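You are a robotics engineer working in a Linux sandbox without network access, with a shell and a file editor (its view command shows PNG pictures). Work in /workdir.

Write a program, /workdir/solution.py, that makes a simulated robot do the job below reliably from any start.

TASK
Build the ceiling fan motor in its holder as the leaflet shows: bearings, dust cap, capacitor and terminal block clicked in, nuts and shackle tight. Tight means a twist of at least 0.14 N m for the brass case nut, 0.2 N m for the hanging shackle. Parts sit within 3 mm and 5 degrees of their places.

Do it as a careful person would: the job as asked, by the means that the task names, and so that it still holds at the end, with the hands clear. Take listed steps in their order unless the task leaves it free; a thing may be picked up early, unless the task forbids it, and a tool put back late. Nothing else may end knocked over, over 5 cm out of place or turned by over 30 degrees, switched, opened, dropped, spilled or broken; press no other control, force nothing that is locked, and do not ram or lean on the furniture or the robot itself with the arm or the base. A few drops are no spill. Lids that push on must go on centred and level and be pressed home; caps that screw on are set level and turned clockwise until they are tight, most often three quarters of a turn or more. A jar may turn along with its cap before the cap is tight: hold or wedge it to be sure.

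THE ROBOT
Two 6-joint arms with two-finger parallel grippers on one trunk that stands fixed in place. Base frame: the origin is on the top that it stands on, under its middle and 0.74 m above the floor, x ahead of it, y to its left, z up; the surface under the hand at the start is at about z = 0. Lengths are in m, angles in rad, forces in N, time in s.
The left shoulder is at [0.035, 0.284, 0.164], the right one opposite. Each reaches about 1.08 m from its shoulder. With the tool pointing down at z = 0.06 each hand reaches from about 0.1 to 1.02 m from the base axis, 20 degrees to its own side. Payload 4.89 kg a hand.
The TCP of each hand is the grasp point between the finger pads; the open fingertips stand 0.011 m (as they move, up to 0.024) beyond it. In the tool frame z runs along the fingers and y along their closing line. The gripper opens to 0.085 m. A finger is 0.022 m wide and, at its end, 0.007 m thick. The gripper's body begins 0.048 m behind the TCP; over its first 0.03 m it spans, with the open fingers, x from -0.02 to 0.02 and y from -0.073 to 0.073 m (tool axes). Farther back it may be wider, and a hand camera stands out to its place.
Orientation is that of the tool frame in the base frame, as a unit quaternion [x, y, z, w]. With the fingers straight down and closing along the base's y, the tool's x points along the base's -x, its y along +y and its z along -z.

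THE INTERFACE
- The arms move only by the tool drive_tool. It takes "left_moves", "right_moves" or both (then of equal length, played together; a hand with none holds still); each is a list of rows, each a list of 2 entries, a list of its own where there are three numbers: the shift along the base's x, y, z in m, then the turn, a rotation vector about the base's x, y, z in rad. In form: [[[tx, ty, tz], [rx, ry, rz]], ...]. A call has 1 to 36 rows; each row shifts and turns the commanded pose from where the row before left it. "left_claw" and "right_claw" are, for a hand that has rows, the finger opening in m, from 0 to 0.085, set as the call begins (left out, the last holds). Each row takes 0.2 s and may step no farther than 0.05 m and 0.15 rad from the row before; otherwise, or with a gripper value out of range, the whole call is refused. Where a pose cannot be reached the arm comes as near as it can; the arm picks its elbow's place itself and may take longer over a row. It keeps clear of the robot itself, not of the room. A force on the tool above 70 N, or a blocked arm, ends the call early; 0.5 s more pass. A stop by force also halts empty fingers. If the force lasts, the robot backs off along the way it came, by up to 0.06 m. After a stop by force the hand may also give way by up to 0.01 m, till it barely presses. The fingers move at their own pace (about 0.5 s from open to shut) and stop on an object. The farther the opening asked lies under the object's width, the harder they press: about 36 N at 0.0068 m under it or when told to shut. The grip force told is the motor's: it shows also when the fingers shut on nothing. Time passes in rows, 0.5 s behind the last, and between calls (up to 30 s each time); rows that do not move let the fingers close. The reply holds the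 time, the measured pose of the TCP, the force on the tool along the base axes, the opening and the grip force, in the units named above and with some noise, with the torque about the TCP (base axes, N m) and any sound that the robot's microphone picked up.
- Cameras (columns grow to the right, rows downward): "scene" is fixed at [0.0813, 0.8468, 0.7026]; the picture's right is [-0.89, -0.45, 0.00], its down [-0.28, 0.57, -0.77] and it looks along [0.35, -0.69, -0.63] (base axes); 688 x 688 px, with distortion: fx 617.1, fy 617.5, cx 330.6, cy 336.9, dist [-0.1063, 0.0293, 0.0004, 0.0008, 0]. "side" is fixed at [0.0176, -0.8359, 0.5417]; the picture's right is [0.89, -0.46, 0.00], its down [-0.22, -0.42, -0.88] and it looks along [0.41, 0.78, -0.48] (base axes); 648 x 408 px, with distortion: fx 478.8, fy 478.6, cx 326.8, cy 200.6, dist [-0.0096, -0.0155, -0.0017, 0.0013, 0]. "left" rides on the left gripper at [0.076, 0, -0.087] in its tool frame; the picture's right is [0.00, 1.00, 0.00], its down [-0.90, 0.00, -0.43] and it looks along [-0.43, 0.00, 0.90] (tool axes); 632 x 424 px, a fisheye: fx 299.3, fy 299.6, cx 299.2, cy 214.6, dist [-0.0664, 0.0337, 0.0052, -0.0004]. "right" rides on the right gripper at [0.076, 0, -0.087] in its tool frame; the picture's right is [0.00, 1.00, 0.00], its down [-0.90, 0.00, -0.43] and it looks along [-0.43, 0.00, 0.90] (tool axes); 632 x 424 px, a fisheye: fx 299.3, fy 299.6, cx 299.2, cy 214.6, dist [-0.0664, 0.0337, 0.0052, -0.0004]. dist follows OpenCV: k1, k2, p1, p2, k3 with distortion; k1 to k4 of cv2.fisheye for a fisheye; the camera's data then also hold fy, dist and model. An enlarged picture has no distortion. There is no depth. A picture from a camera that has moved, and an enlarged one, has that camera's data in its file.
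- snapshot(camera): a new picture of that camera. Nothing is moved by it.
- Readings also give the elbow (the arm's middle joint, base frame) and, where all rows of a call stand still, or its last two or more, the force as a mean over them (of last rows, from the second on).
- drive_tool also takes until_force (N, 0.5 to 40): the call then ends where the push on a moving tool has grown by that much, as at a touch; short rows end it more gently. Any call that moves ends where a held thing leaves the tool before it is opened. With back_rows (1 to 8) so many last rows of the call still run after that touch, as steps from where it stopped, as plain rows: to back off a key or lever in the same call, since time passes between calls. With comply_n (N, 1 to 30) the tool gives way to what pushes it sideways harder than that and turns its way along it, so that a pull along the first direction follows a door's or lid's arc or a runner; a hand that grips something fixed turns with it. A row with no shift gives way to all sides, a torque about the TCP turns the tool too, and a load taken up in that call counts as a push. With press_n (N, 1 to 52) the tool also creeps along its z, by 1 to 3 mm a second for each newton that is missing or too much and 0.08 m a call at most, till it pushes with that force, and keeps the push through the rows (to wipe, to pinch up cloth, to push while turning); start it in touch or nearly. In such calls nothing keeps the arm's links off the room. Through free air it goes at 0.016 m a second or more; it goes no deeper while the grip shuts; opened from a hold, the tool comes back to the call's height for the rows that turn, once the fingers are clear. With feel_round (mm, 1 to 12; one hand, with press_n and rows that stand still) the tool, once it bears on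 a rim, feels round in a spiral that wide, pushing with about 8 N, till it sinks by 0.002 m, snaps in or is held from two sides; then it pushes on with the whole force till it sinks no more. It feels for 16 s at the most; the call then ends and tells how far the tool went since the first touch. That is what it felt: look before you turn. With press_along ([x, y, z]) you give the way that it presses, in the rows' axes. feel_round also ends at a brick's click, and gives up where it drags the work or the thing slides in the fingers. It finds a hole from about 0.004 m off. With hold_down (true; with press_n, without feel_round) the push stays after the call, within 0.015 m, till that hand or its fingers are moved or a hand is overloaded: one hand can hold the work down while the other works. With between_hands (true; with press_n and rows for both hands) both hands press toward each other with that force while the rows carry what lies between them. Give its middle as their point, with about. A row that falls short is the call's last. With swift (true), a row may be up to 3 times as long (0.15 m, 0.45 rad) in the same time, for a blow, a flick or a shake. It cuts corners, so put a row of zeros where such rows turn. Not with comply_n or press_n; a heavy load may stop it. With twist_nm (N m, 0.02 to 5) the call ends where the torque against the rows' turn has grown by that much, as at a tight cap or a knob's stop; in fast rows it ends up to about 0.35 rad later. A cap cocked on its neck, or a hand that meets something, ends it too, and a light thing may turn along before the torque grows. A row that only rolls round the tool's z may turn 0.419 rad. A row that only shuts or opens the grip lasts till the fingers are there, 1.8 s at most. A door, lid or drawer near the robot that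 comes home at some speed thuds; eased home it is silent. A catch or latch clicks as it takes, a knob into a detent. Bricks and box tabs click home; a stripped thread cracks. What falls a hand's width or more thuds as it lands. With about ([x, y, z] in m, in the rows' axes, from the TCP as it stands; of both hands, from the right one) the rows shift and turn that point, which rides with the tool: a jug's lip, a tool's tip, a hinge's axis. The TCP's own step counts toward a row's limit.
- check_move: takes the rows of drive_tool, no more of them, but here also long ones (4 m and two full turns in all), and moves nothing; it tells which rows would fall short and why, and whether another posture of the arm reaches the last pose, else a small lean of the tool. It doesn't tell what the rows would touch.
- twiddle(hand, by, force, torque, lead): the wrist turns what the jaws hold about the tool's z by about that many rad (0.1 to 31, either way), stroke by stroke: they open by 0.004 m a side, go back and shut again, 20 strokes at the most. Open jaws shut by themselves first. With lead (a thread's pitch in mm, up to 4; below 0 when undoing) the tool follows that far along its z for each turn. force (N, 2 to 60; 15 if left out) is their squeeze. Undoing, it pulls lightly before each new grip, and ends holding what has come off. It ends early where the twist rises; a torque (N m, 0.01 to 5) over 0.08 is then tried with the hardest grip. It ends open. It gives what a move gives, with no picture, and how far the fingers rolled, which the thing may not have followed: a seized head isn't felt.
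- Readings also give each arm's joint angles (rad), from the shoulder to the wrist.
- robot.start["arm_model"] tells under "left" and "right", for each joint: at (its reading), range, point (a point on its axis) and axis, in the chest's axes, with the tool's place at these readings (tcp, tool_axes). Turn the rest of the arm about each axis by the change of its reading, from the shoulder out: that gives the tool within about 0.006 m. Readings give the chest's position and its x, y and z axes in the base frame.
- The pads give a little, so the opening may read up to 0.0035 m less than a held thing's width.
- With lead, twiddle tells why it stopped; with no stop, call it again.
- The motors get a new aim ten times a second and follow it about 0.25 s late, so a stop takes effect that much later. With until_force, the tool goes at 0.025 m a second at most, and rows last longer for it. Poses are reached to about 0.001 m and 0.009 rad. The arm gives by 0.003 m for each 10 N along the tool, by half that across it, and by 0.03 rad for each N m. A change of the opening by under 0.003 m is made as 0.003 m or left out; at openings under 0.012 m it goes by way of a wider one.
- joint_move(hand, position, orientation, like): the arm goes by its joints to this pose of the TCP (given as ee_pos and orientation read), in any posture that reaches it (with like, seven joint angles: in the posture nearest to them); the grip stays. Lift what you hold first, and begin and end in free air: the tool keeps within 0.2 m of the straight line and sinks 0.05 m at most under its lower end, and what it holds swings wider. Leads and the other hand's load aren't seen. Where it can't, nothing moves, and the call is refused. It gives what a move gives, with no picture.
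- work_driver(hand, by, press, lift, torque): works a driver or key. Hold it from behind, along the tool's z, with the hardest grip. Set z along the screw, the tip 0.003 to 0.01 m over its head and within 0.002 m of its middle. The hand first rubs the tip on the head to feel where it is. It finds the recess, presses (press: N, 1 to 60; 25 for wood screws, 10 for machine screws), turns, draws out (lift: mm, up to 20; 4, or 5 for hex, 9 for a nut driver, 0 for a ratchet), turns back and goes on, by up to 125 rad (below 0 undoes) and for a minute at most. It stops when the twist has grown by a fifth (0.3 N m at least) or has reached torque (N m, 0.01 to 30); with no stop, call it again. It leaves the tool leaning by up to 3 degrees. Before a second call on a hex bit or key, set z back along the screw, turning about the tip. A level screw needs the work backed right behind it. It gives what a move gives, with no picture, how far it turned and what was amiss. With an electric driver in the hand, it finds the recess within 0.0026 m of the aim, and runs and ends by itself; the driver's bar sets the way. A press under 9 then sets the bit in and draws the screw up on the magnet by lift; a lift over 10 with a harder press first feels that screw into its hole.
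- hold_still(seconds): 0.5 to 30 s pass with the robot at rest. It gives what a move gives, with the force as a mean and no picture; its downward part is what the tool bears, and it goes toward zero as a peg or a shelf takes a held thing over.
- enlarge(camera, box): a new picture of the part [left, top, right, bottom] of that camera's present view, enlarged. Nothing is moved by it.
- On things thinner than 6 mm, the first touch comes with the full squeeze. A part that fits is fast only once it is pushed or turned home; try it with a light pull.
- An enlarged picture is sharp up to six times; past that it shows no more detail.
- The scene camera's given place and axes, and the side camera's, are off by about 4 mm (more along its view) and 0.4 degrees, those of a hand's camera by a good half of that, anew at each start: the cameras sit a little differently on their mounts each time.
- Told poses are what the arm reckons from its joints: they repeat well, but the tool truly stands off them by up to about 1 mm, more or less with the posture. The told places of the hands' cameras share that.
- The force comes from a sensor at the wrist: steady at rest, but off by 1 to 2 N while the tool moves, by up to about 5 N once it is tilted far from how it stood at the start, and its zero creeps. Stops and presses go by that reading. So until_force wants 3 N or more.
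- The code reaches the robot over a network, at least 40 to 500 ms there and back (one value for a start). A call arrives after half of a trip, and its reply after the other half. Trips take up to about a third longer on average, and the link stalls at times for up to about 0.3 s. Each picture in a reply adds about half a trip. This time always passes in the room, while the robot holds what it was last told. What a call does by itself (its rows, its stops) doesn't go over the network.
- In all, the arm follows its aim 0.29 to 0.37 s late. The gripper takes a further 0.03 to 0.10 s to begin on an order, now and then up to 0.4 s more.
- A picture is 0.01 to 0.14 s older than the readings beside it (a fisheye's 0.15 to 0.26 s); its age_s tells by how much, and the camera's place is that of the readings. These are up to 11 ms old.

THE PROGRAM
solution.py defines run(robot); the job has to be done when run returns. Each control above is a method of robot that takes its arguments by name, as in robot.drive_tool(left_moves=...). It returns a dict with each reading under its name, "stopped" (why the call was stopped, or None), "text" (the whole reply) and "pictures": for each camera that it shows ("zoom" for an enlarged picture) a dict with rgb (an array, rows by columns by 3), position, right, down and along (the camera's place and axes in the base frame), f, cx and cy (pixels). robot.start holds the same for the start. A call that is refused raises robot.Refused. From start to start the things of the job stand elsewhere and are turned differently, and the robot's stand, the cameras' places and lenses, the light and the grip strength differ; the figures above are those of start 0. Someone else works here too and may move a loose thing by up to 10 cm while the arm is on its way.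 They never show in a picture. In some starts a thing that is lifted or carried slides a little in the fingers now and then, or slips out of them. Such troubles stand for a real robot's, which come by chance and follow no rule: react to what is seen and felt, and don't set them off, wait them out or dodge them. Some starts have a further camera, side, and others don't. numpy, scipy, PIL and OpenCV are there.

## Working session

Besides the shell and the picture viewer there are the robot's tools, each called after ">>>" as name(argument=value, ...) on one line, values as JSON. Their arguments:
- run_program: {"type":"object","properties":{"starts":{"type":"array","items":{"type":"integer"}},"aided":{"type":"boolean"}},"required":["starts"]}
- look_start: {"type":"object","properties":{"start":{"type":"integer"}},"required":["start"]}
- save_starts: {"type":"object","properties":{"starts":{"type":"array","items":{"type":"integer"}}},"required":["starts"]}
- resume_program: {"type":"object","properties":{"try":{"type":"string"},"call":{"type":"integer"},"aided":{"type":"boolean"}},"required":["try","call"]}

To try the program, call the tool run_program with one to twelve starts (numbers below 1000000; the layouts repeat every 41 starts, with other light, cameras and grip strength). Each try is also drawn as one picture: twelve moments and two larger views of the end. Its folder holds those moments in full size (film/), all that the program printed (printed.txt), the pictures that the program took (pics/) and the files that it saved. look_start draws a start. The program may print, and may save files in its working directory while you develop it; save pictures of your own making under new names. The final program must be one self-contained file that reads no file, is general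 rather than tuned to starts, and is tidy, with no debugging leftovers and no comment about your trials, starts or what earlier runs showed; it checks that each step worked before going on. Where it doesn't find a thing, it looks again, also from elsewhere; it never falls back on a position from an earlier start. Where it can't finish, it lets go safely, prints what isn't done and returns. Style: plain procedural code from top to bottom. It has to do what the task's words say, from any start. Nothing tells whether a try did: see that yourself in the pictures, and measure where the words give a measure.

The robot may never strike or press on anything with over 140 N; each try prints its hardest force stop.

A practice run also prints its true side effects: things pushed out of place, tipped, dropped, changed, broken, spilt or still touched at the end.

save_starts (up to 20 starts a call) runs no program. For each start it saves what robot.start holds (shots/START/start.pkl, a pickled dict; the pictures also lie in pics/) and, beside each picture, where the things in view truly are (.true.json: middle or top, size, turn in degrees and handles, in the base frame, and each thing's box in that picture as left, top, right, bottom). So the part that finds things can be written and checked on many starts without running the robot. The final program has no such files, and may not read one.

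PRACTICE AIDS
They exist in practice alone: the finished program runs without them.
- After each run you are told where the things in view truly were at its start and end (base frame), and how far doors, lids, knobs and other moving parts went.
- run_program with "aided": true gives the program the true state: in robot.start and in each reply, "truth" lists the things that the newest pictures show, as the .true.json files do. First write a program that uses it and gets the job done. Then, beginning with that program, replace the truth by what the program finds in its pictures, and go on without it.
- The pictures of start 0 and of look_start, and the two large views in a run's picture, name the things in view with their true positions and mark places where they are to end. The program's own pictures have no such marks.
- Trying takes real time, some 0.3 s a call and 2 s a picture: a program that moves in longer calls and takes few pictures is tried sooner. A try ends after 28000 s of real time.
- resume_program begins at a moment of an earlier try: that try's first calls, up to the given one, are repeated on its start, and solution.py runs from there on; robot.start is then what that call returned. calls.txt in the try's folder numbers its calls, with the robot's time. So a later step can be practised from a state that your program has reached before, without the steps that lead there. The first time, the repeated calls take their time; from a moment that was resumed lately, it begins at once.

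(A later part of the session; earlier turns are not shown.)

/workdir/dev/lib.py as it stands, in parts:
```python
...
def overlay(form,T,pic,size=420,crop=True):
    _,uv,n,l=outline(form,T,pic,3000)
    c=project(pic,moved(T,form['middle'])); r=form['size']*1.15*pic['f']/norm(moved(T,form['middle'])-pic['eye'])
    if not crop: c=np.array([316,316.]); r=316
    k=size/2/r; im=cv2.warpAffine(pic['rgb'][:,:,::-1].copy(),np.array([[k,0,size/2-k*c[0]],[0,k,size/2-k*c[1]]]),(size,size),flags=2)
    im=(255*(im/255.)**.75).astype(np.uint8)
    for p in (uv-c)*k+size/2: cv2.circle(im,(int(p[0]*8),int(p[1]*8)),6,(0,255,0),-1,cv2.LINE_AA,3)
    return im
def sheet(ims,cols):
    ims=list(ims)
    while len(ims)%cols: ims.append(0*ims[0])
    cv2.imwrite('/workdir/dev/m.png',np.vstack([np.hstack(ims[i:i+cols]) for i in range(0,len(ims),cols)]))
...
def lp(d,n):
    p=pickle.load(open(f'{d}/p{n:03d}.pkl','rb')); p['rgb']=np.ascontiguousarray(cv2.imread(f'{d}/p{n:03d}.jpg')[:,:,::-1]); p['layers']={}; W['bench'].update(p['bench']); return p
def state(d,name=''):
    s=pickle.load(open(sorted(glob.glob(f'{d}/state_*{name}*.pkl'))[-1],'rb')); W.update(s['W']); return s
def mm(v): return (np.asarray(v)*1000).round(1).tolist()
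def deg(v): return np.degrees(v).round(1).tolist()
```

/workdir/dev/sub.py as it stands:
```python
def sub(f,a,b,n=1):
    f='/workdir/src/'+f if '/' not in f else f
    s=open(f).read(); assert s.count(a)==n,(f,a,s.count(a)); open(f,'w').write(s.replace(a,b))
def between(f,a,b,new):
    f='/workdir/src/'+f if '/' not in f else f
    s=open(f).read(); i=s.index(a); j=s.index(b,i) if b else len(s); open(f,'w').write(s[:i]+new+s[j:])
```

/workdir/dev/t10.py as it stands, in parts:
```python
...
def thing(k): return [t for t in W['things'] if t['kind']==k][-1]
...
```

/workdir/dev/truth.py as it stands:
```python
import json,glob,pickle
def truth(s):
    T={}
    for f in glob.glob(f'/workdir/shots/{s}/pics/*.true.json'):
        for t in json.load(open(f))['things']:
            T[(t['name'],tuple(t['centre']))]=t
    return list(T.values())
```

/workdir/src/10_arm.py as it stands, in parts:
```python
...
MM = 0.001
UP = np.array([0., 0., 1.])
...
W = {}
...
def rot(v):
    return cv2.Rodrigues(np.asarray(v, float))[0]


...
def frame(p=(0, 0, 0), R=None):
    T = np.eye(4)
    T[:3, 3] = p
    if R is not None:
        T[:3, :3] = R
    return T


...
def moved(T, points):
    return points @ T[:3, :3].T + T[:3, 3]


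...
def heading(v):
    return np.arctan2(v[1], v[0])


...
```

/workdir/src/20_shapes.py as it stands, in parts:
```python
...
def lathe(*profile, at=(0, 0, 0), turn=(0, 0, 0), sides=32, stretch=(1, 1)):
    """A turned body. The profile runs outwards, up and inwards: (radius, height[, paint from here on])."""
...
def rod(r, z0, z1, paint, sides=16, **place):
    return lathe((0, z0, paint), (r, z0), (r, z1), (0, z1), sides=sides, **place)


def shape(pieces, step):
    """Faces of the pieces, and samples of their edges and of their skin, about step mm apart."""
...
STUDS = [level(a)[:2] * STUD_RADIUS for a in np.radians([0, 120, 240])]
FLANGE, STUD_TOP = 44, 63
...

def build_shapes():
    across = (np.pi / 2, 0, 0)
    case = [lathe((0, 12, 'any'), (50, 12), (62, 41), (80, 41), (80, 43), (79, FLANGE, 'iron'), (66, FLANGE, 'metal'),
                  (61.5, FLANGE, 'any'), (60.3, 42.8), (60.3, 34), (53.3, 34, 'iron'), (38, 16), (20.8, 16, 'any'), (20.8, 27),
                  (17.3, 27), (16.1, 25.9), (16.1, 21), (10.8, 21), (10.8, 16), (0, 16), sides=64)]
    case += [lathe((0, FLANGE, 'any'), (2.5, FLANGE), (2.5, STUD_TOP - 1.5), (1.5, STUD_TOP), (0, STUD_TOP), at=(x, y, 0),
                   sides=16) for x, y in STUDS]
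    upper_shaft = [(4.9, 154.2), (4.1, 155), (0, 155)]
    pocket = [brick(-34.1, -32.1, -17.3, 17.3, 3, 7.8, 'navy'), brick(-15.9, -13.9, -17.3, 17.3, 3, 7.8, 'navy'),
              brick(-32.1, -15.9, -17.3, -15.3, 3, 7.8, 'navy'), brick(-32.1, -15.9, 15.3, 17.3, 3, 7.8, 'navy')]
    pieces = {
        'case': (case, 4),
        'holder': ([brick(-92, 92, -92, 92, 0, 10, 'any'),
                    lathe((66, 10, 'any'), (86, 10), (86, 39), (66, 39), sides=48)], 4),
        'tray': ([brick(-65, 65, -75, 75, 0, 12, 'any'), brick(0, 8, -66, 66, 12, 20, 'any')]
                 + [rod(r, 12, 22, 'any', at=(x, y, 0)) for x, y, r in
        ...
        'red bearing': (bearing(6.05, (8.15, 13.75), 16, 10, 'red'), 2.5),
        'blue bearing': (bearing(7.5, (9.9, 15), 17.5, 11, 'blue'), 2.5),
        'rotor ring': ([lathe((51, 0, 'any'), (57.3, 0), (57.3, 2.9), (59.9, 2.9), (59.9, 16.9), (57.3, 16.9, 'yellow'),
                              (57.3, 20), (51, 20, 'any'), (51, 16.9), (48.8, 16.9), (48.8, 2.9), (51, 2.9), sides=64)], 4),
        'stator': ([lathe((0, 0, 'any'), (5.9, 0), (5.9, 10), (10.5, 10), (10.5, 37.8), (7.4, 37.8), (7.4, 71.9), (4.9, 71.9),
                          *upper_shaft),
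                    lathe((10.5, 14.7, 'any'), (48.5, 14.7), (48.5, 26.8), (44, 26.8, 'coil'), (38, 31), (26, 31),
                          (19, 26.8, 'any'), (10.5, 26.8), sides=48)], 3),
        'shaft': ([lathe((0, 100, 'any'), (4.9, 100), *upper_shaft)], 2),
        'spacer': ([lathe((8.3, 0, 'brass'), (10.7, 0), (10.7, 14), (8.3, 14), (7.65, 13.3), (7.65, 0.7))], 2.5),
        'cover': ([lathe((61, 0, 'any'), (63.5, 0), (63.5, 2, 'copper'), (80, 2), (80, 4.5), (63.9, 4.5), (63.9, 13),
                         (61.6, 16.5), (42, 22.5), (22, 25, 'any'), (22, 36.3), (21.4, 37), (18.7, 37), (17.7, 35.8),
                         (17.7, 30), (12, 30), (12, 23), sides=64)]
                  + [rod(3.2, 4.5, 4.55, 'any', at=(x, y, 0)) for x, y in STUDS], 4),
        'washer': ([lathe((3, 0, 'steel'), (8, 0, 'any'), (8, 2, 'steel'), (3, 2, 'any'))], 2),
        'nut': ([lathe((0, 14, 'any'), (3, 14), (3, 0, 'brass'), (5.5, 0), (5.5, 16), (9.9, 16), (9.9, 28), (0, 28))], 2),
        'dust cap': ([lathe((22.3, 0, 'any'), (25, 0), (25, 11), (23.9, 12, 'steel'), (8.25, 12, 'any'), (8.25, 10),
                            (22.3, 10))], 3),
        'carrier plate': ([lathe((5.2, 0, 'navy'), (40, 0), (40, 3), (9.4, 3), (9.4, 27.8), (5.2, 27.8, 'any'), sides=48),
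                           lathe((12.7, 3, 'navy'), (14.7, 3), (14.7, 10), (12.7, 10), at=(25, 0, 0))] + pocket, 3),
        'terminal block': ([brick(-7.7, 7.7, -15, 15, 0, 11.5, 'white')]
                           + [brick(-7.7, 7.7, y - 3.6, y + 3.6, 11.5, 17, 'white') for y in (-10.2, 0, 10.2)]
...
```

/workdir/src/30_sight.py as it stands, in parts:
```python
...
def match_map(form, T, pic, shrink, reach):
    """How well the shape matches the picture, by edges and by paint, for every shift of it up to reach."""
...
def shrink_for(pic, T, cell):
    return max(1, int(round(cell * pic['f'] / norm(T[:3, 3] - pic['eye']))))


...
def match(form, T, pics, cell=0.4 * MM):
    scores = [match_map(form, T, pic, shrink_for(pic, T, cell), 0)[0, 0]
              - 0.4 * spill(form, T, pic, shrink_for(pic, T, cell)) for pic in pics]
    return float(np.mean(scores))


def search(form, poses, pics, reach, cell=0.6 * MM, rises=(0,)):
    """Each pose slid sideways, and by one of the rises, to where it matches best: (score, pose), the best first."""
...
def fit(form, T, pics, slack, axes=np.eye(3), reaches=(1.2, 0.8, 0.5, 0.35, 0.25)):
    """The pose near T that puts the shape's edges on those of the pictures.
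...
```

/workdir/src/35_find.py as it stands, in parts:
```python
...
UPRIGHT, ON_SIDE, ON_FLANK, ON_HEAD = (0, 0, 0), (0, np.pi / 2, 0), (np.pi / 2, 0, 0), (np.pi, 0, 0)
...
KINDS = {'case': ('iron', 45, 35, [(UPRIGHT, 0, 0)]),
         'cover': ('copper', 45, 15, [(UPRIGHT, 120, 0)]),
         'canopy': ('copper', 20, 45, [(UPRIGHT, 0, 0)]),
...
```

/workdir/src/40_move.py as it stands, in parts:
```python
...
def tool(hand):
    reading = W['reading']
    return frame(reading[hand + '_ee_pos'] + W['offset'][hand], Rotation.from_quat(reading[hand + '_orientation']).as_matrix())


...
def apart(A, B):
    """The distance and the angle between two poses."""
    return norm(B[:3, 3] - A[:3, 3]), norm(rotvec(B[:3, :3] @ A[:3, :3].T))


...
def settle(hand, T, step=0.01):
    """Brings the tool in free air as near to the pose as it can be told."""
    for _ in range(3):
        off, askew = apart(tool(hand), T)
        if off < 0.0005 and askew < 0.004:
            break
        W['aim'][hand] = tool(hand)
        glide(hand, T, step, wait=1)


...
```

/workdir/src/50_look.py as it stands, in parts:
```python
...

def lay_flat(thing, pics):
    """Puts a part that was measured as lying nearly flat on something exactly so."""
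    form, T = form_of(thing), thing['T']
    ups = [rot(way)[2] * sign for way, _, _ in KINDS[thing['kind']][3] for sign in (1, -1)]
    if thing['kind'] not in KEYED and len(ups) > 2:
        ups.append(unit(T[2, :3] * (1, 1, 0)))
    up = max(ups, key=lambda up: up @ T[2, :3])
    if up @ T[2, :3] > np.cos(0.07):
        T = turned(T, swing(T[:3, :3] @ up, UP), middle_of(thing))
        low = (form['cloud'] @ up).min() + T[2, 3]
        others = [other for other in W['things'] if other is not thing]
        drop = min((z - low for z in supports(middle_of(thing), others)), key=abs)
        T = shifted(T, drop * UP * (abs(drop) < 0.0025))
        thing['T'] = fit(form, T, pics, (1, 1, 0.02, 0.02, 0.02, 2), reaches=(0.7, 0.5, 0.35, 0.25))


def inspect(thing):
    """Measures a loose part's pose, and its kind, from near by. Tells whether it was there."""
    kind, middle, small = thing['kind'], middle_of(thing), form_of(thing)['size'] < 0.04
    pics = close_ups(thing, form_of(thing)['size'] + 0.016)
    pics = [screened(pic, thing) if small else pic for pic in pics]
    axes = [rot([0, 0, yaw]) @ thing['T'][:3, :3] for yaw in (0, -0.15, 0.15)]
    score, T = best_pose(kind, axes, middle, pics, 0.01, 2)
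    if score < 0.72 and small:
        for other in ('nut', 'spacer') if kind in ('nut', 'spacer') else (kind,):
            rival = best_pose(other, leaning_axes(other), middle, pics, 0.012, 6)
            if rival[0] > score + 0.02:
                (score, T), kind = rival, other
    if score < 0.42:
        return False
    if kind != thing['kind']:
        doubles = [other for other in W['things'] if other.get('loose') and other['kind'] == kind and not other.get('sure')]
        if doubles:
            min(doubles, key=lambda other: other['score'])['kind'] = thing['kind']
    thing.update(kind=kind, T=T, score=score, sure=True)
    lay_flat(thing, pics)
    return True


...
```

View /workdir/dev/m.png

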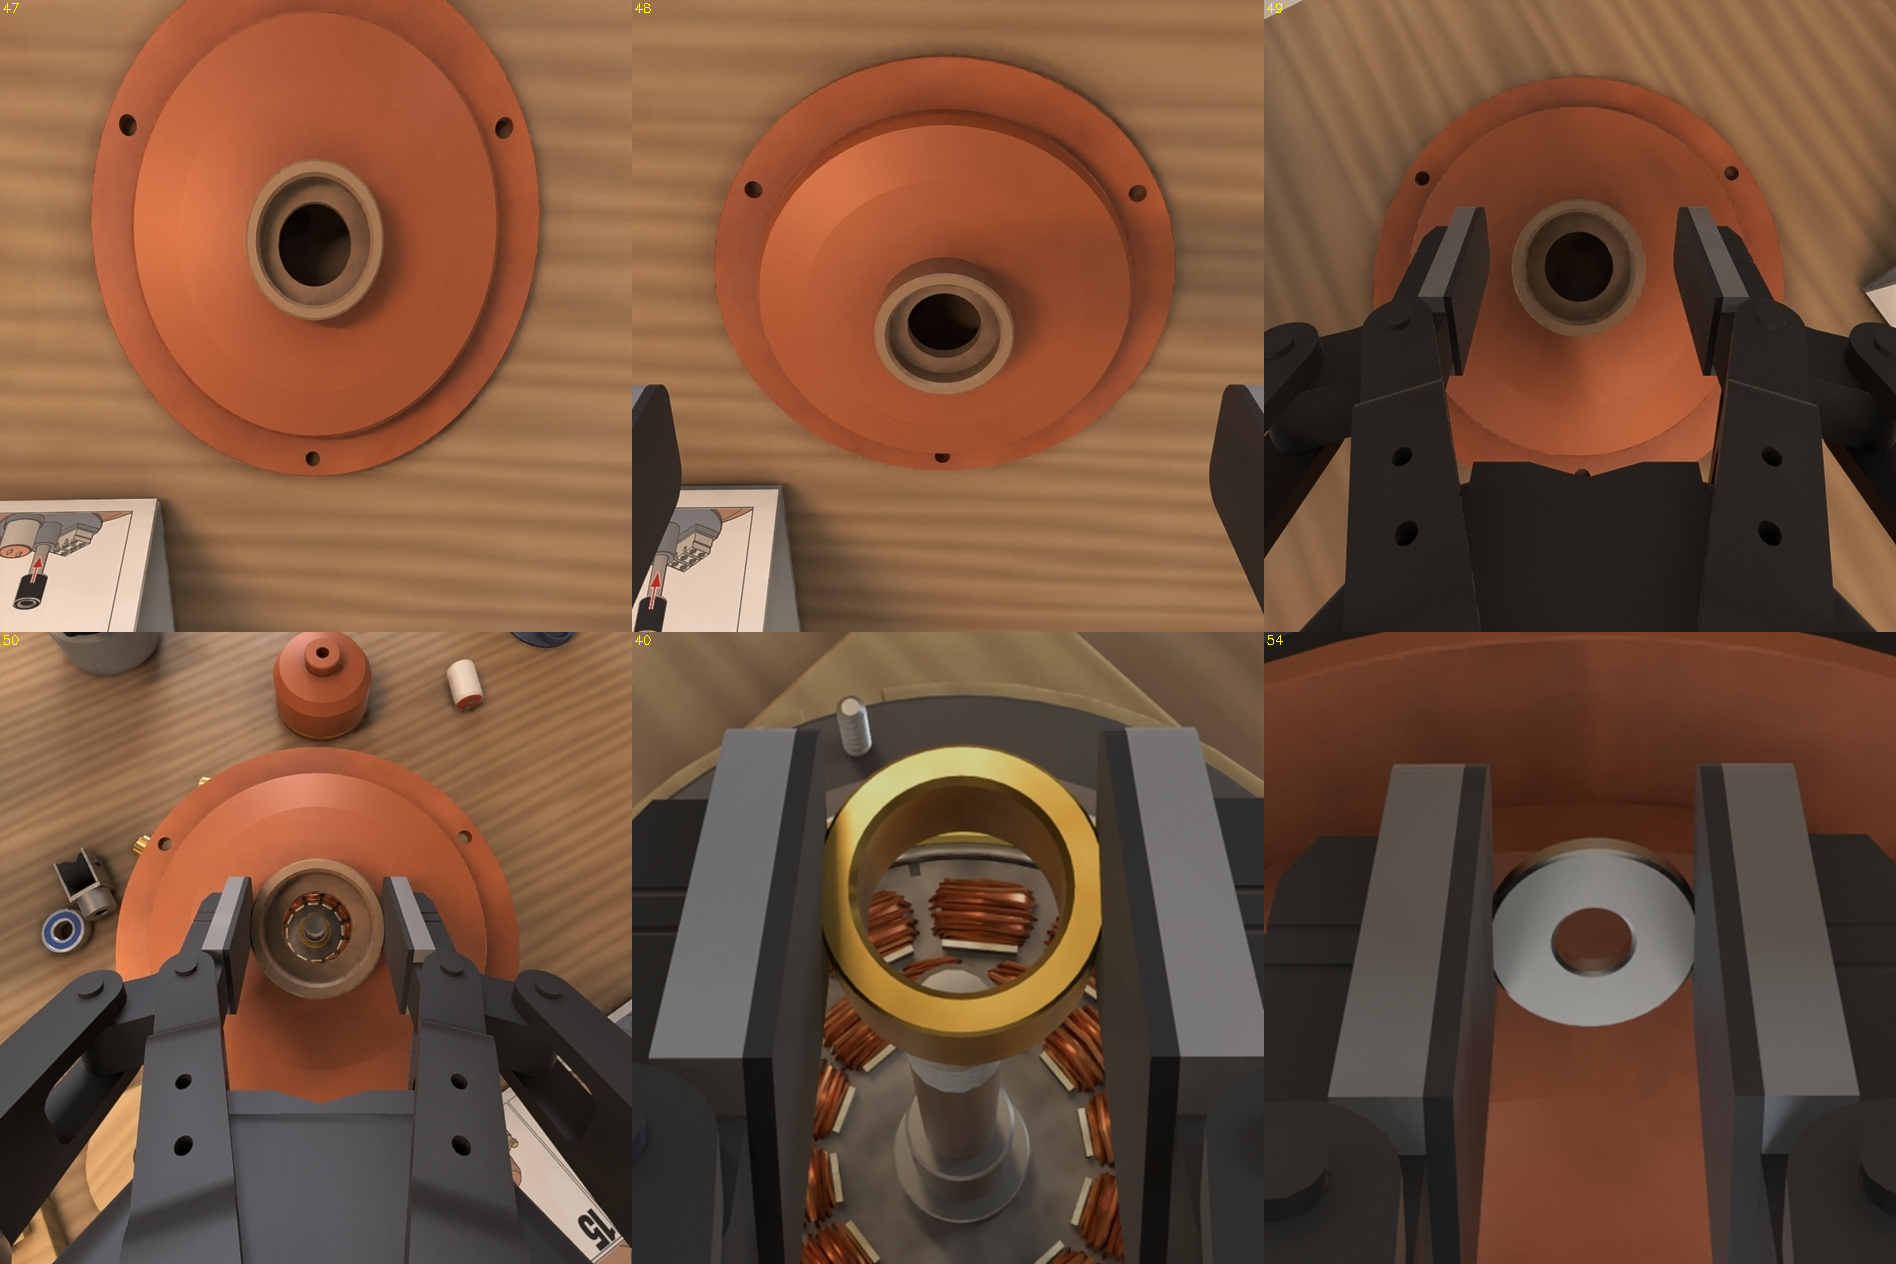

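```bash
cd /workdir
python3 - <<'E'
exec(open('dev/sub.py').read())
sub('20_shapes.py',"""        'shaft': ([lathe((0, 100, 'any'), (4.9, 100), *upper_shaft)], 2),
""","""        'shaft': ([lathe((0, 54, 'any'), (7.4, 54), (7.4, 71.9), (4.9, 71.9), *upper_shaft)], 2),
        'stud': ([stud(0, 0)], 0.7),
        'studs': ([stud(x, y) for x, y in STUDS], 1),
        'holes': ([rod(3, 4.45, 4.5, 'any', at=(x, y, 0)) for x, y in STUDS], 1),
""")
sub('20_shapes.py',"""    case += [lathe((0, FLANGE, 'any'), (2.5, FLANGE), (2.5, STUD_TOP - 1.5), (1.5, STUD_TOP), (0, STUD_TOP), at=(x, y, 0),
                   sides=16) for x, y in STUDS]
""","""    case += [stud(x, y) for x, y in STUDS]
""")
sub('20_shapes.py',"""def build_shapes():""","""def stud(x, y):
    return lathe((0, FLANGE, 'any'), (2.5, FLANGE), (2.5, STUD_TOP - 1.5), (1.5, STUD_TOP), (0, STUD_TOP), at=(x, y, 0), sides=16)


def build_shapes():""")
sub('20_shapes.py',"""(17.7, 30), (12, 30), (12, 23), sides=64)]
                  + [rod(3.2, 4.5, 4.55, 'any', at=(x, y, 0)) for x, y in STUDS], 4),""","""(17.7, 30), (12, 30), (12, 23), sides=64)], 4),""")
sub('35_find.py',"'cover': ('copper', 45, 15, [(UPRIGHT, 120, 0)])","'cover': ('copper', 45, 15, [(UPRIGHT, 0, 0)])")
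sub('40_move.py',"""    for _ in range(3):
        off, askew = apart(tool(hand), T)
        if off < 0.0005 and askew < 0.004:""","""    for _ in range(2):
        off, askew = apart(tool(hand), T)
        if off < 0.0005 and askew < 0.007:""")
sub('50_look.py',"""def inspect(thing):""","""def turned_to_marks(marks, T, pics, span):
    \"\"\"The pose turned about its own axis, by up to span degrees, to where the pictures show its holes or studs.\"\"\"
    form = W['shapes'][marks]
    poses = [T @ frame(R=rot(angle * UP)) for angle in np.radians(np.arange(-span, span + 0.1, 0.5))]
    T = max(poses, key=lambda T: sum(match_map(form, T, pic, shrink_for(pic, T, 0.7 * MM), 0)[0, 0] for pic in pics))
    return fit(form, T, pics, (0.01, 0.01, 0.01, 0.01, 0.01, 1), T[:3, :3], reaches=(0.7, 0.5, 0.35))


def inspect(thing):""")
sub('50_look.py',"""    lay_flat(thing, pics)
    return True""","""    lay_flat(thing, pics)
    if kind == 'cover':
        thing['T'] = turned_to_marks('holes', thing['T'], pics, 60)
    return True""")
E
python3 - <<'E'
exec(open('/workdir/dev/lib.py').read())
d='runs/016_start0'; state(d,'cover_above')
T0=frame([0.4488,0.3021,0])
pics=[lp(d,47),lp(d,48)]
T0=fit(SH['cover'],T0,pics,(1,1,1,.1,.1,.01))
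t=time.time(); T=turned_to_marks('holes',T0,pics,60); print(time.time()-t, deg(heading(T[:3,0])), match(SH['holes'],T,pics), mm(T[:3,3]))
for p in pics+[lp(d,49)]:
    F=turned_to_marks('holes',T,[p],3); print(np.degrees(heading(F[:3,0])))
ims=[overlay(SH['holes'],T,p,632,False) for p in pics]
p=lp(d,50); th=W['held']['left']; T=p['tool']@th['grip']; T=turned_to_marks('holes',T,[p],60); ims.append(overlay(SH['holes'],T,p,632,False))
ims+=[np.ascontiguousarray(lp(d,n)['rgb'][:,:,::-1]) for n in (35,36,41)]
sheet(ims,3)
E
```

```text
0.47473597526550293 -0.7 0.8525009155273438 [448.8, 302.1, 0.1]
-0.6642952548747573
-0.6490439274924948
-0.6922776818113378
```

View /workdir/dev/m.png

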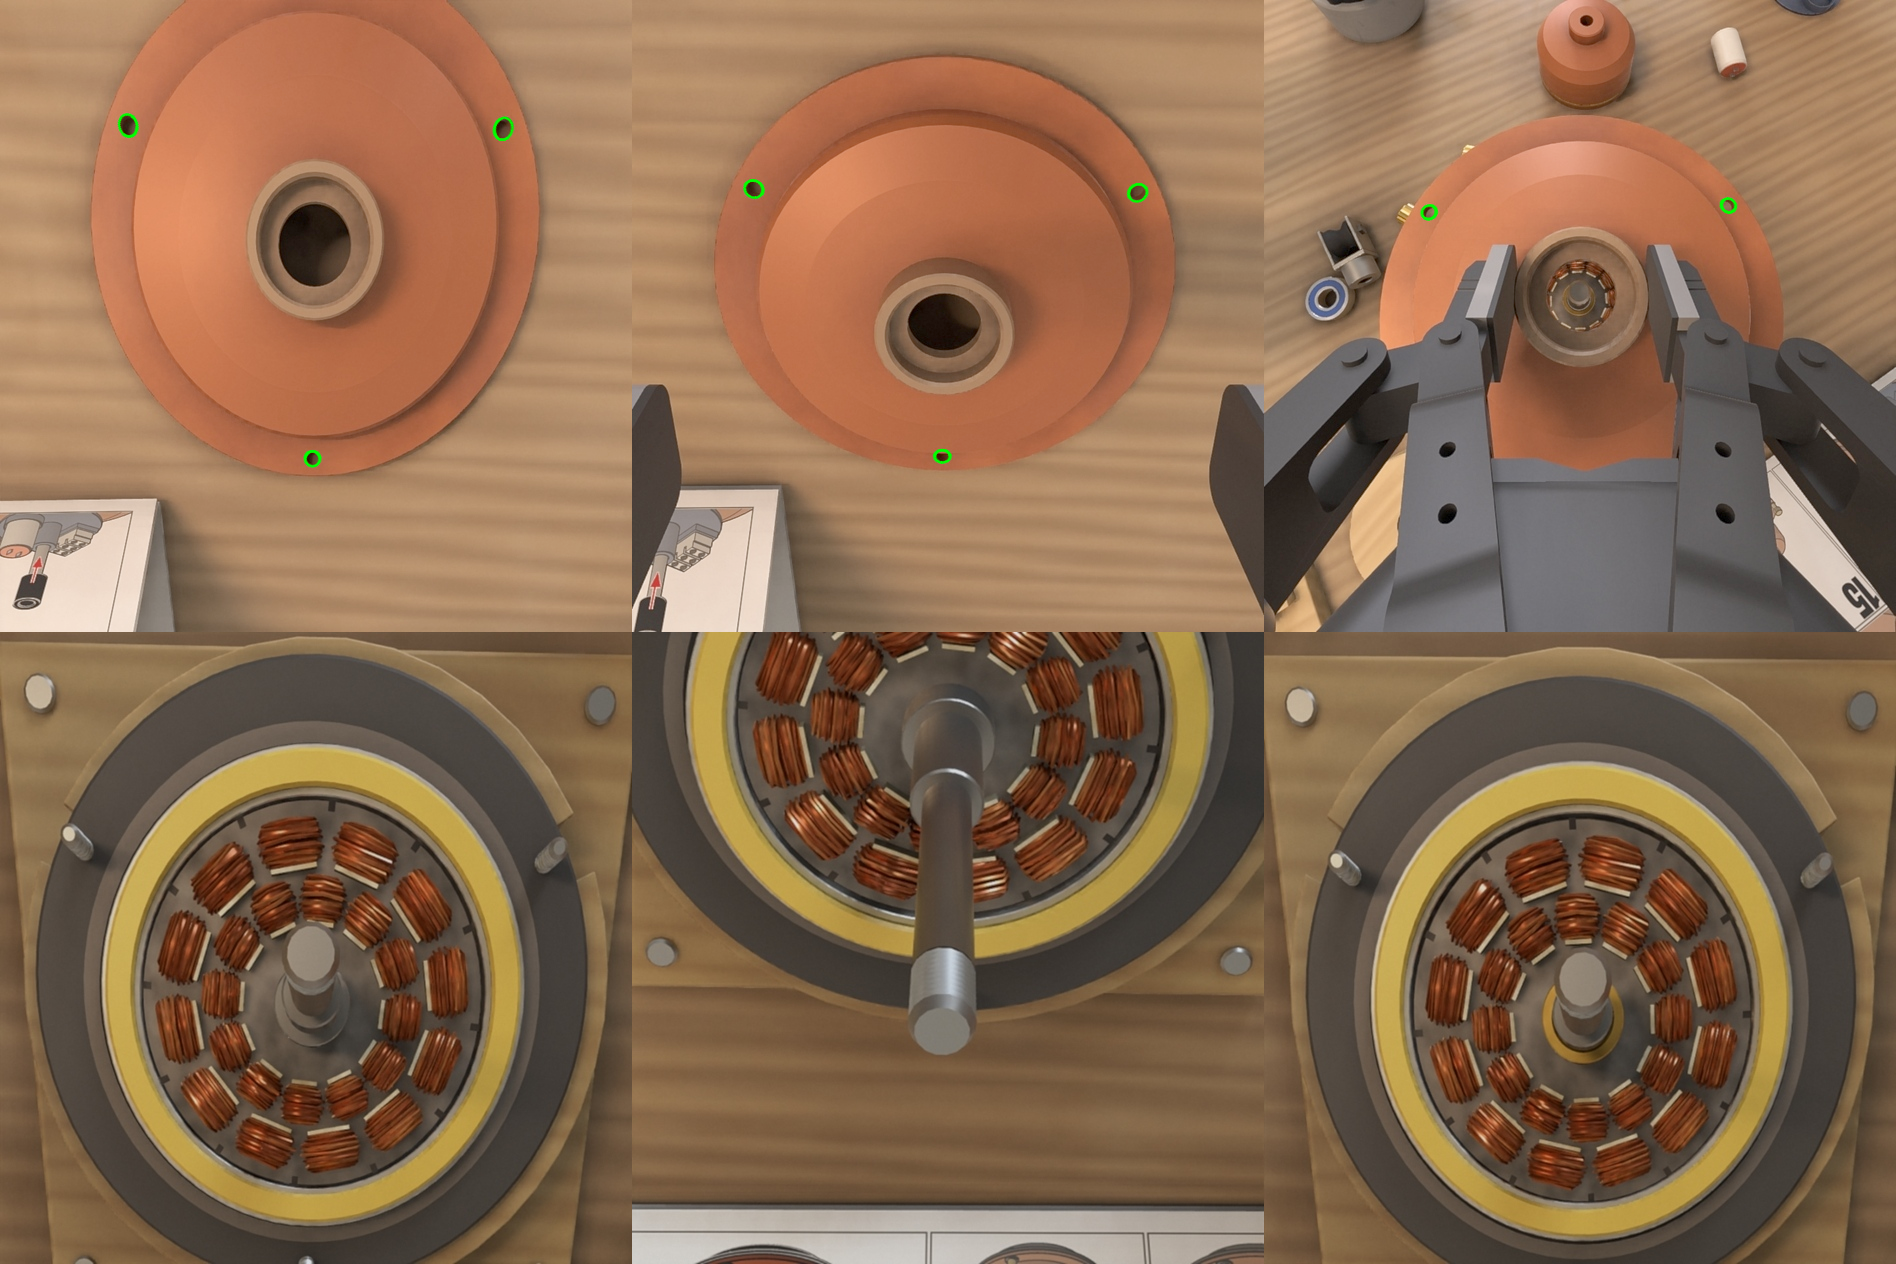

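```bash
cd /workdir && cat dev/t2.py | head -40; python3 - <<'E'
exec(open('/workdir/dev/lib.py').read())
d='runs/016_start0'; state(d,'spacer_above')
pics=[lp(d,35),lp(d,36)]
C=W['case']['T']
res=[]
for r in (3.3,3.5,3.7,3.9):
  for h in (1.2,1.6,2,2.5,3):
   for R in (4.9,5):
    f=shape([lathe((0,54,'any'),(7.4,54),(7.4,71.9),(4.9,71.9),(4.9,140),(R,140.5),(R,155.3-h),(r,155.3),(0,155.3))],1)
    T=search(f,[C@frame([0,0,.021])],pics,0.003,0.3*MM)[0][1]
    T=fit(f,T,pics,(1,1,1,1,1,.01)); res.append((match(f,T,pics,0.15*MM),r,h,R,T,f))
res.sort(key=lambda x:-x[0])
for s,r,h,R,T,f in res[:6]: print(round(s,3),r,h,R,mm(moved(T,.1553*UP)-C[:3,3]),mm(moved(T,.0719*UP)-C[:3,3]))
T,f=res[0][4:]
def zoom(f,T,p,pt,r):
    g=dict(f,middle=pt,size=r); return overlay(g,T,p,470)
ims=[zoom(f,T,p,.152*UP,.009) for p in pics]+[zoom(f,T,pics[1],.072*UP,.012)]
p=lp(d,40); F=fit(SH['stud'],search(SH['stud'],[C@frame(np.r_[STUDS[1],0]*MM)],[p],.004,.3*MM)[0][1],[p],(1,1,.1,.1,.1,.1))
print(mm(F[:3,3]-C[:3,3]))
ims.append(overlay(SH['stud'],F,p,470))
sheet(ims,4)
E
```

```text
exec(open('/workdir/dev/lib.py').read())
D='/workdir/runs/005_start0/'
ref=np.median(tones(load(D+'sleeve_top.png')['rgb']).reshape(-1,3),0); W['bench']={'left':ref,'right':ref}
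Rz=lambda d: rot([0,0,np.radians(d)]); Ry=rot([0,np.pi/2,0])
def tune(make,x,pics,T,step=2.5,slack=[2,2,.3,.2,.2,3],search_=True):
    x=dict(x); f=shape(make(**x),step)
    Ts=[search(f,[T],p,.005)[0][1] if search_ else T for p in pics]
    def cost(x):
        f=shape(make(**x),step); s=0
        for p,T in zip(pics,Ts):
            _,_,o,w=edge_offsets(f,T,p,sg); s+=(w*np.exp(-.5*(o/sg)**2)).sum()
        return s/len(pics)
    for sg,ds in ((.5*MM,(-2,-1,-.5,.5,1,2)),(.3*MM,(-.6,-.3,.3,.6)),(.2*MM,(-.3,-.15,.15,.3)),(.2*MM,(-.1,.1))):
        f=shape(make(**x),step); Ts=[fit(f,T,[p],slack) for p,T in zip(pics,Ts)]
        for k in x:
            x[k]+=max((cost({**x,k:x[k]+d}),d) for d in (0,)+ds)[1]
    print({k:round(v,2) for k,v in x.items()},round(cost(x),2),[(T[:3,3]*1000).round(1).tolist() for T in Ts])
    return f,Ts
L=lambda *n:[load(D+k+'.png') for k in n]
if __name__=='__main__':
  tune(lambda a,b,h,H,c,d,e:[brick(-a,a,-b,b,0,h,'white')]+[brick(-c,c,y-d,y+d,h,H,'white') for y in(-e,0,e)]+[rod(2.3,H,H+.1,'any',8,at=(x,y,0)) for x in(-4,4) for y in(-10,0,10)],dict(a=8,b=14.8,h=13,H=17,c=7.7,d=3.8,e=10),L('block_top','block_a','block_b'),frame([.531,-.238,0],Rz(100)),2)
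  tune(lambda t,H,cx,ri,ro,h,bx,a,b,w,g:[lathe((5.2,0,'navy'),(40,0),(40,t),(9.4,t),(9.4,H),(5.2,H)),lathe((ri,t,'navy'),(ro,t),(ro,h),(ri,h),at=(cx,0,0)),brick(bx-a-w,bx-a,-b-w,b+w,t,g,'navy'),brick(bx+a,bx+a+w,-b-w,b+w,t,g,'navy'),brick(bx-a,bx+a,-b-w,-b,t,g,'navy'),brick(bx-a,bx+a,b,b+w,t,g,'navy')],dict(t=2.5,H=27,cx=24,ri=12.9,ro=14.8,h=9,bx=-23,a=8.3,b=15.3,w=2,g=7),L('plate_top','plate_b'),frame([.204,.397,0],Rz(-13)))
  across=(np.pi/2,0,0)
  tune(lambda r,h,g,a,b,H,z,R,e:[lathe((0,14,'any'),(5,14),(5,0),(r,0),(r,h),(0,h)),brick(-a,a,-b,b,h,g,'any'),brick(-a,a,-b,2-b,g,H,'any'),brick(-a,a,b-2,b,g,H,'any'),rod(4.2,-e,e,'any',8,at=(0,0,z),turn=across),lathe((0,-11,'black'),(R,-11),(R,-7),(9,-2),(9,2),(R,7),(R,11),(0,11),at=(0,0,z),turn=across,sides=24)],dict(r=12.3,h=17.5,g=21.5,a=13,b=13.2,H=53.5,z=41.5,R=13,e=16.5),L('shackle_top','shackle_b','shackle_c'),frame([.264,-.114,.013],Rz(182)@Ry))
  tune(lambda a,b,c,d,R:[lathe((0,0,'any'),(5.9,0),(5.9,15),(10,15),(10,c),(7.4,c),(7.4,d),(4.9,d),(4.9,155),(0,155)),lathe((10,a,'any'),(R,a),(R,b),(10,b),sides=48)],dict(a=20,b=30,c=38,d=73.5,R=48.5),L('coil_b','stator_b','coil_top'),frame([.441,-.148,.0045]),3,[1,1,.1,.1,.1,1])
0.541 3.9 3 5 [-1.0, -1.1, 177.5] [-1.1, -1.0, 94.1]
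0.536 3.9 2.5 5 [-1.0, -1.1, 177.5] [-1.1, -1.0, 94.1]
0.533 3.9 1.6 5 [-1.0, -1.1, 177.4] [-1.1, -1.0, 94.0]
0.53 3.9 2 5 [-1.0, -1.1, 177.4] [-1.1, -1.0, 94.0]
0.525 3.9 2.5 4.9 [-0.9, -1.1, 177.5] [-1.1, -1.0, 94.1]
0.524 3.9 2 4.9 [-1.0, -1.1, 177.4] [-1.1, -1.0, 94.0]
[-40.4, 59.3, 0.0]
```

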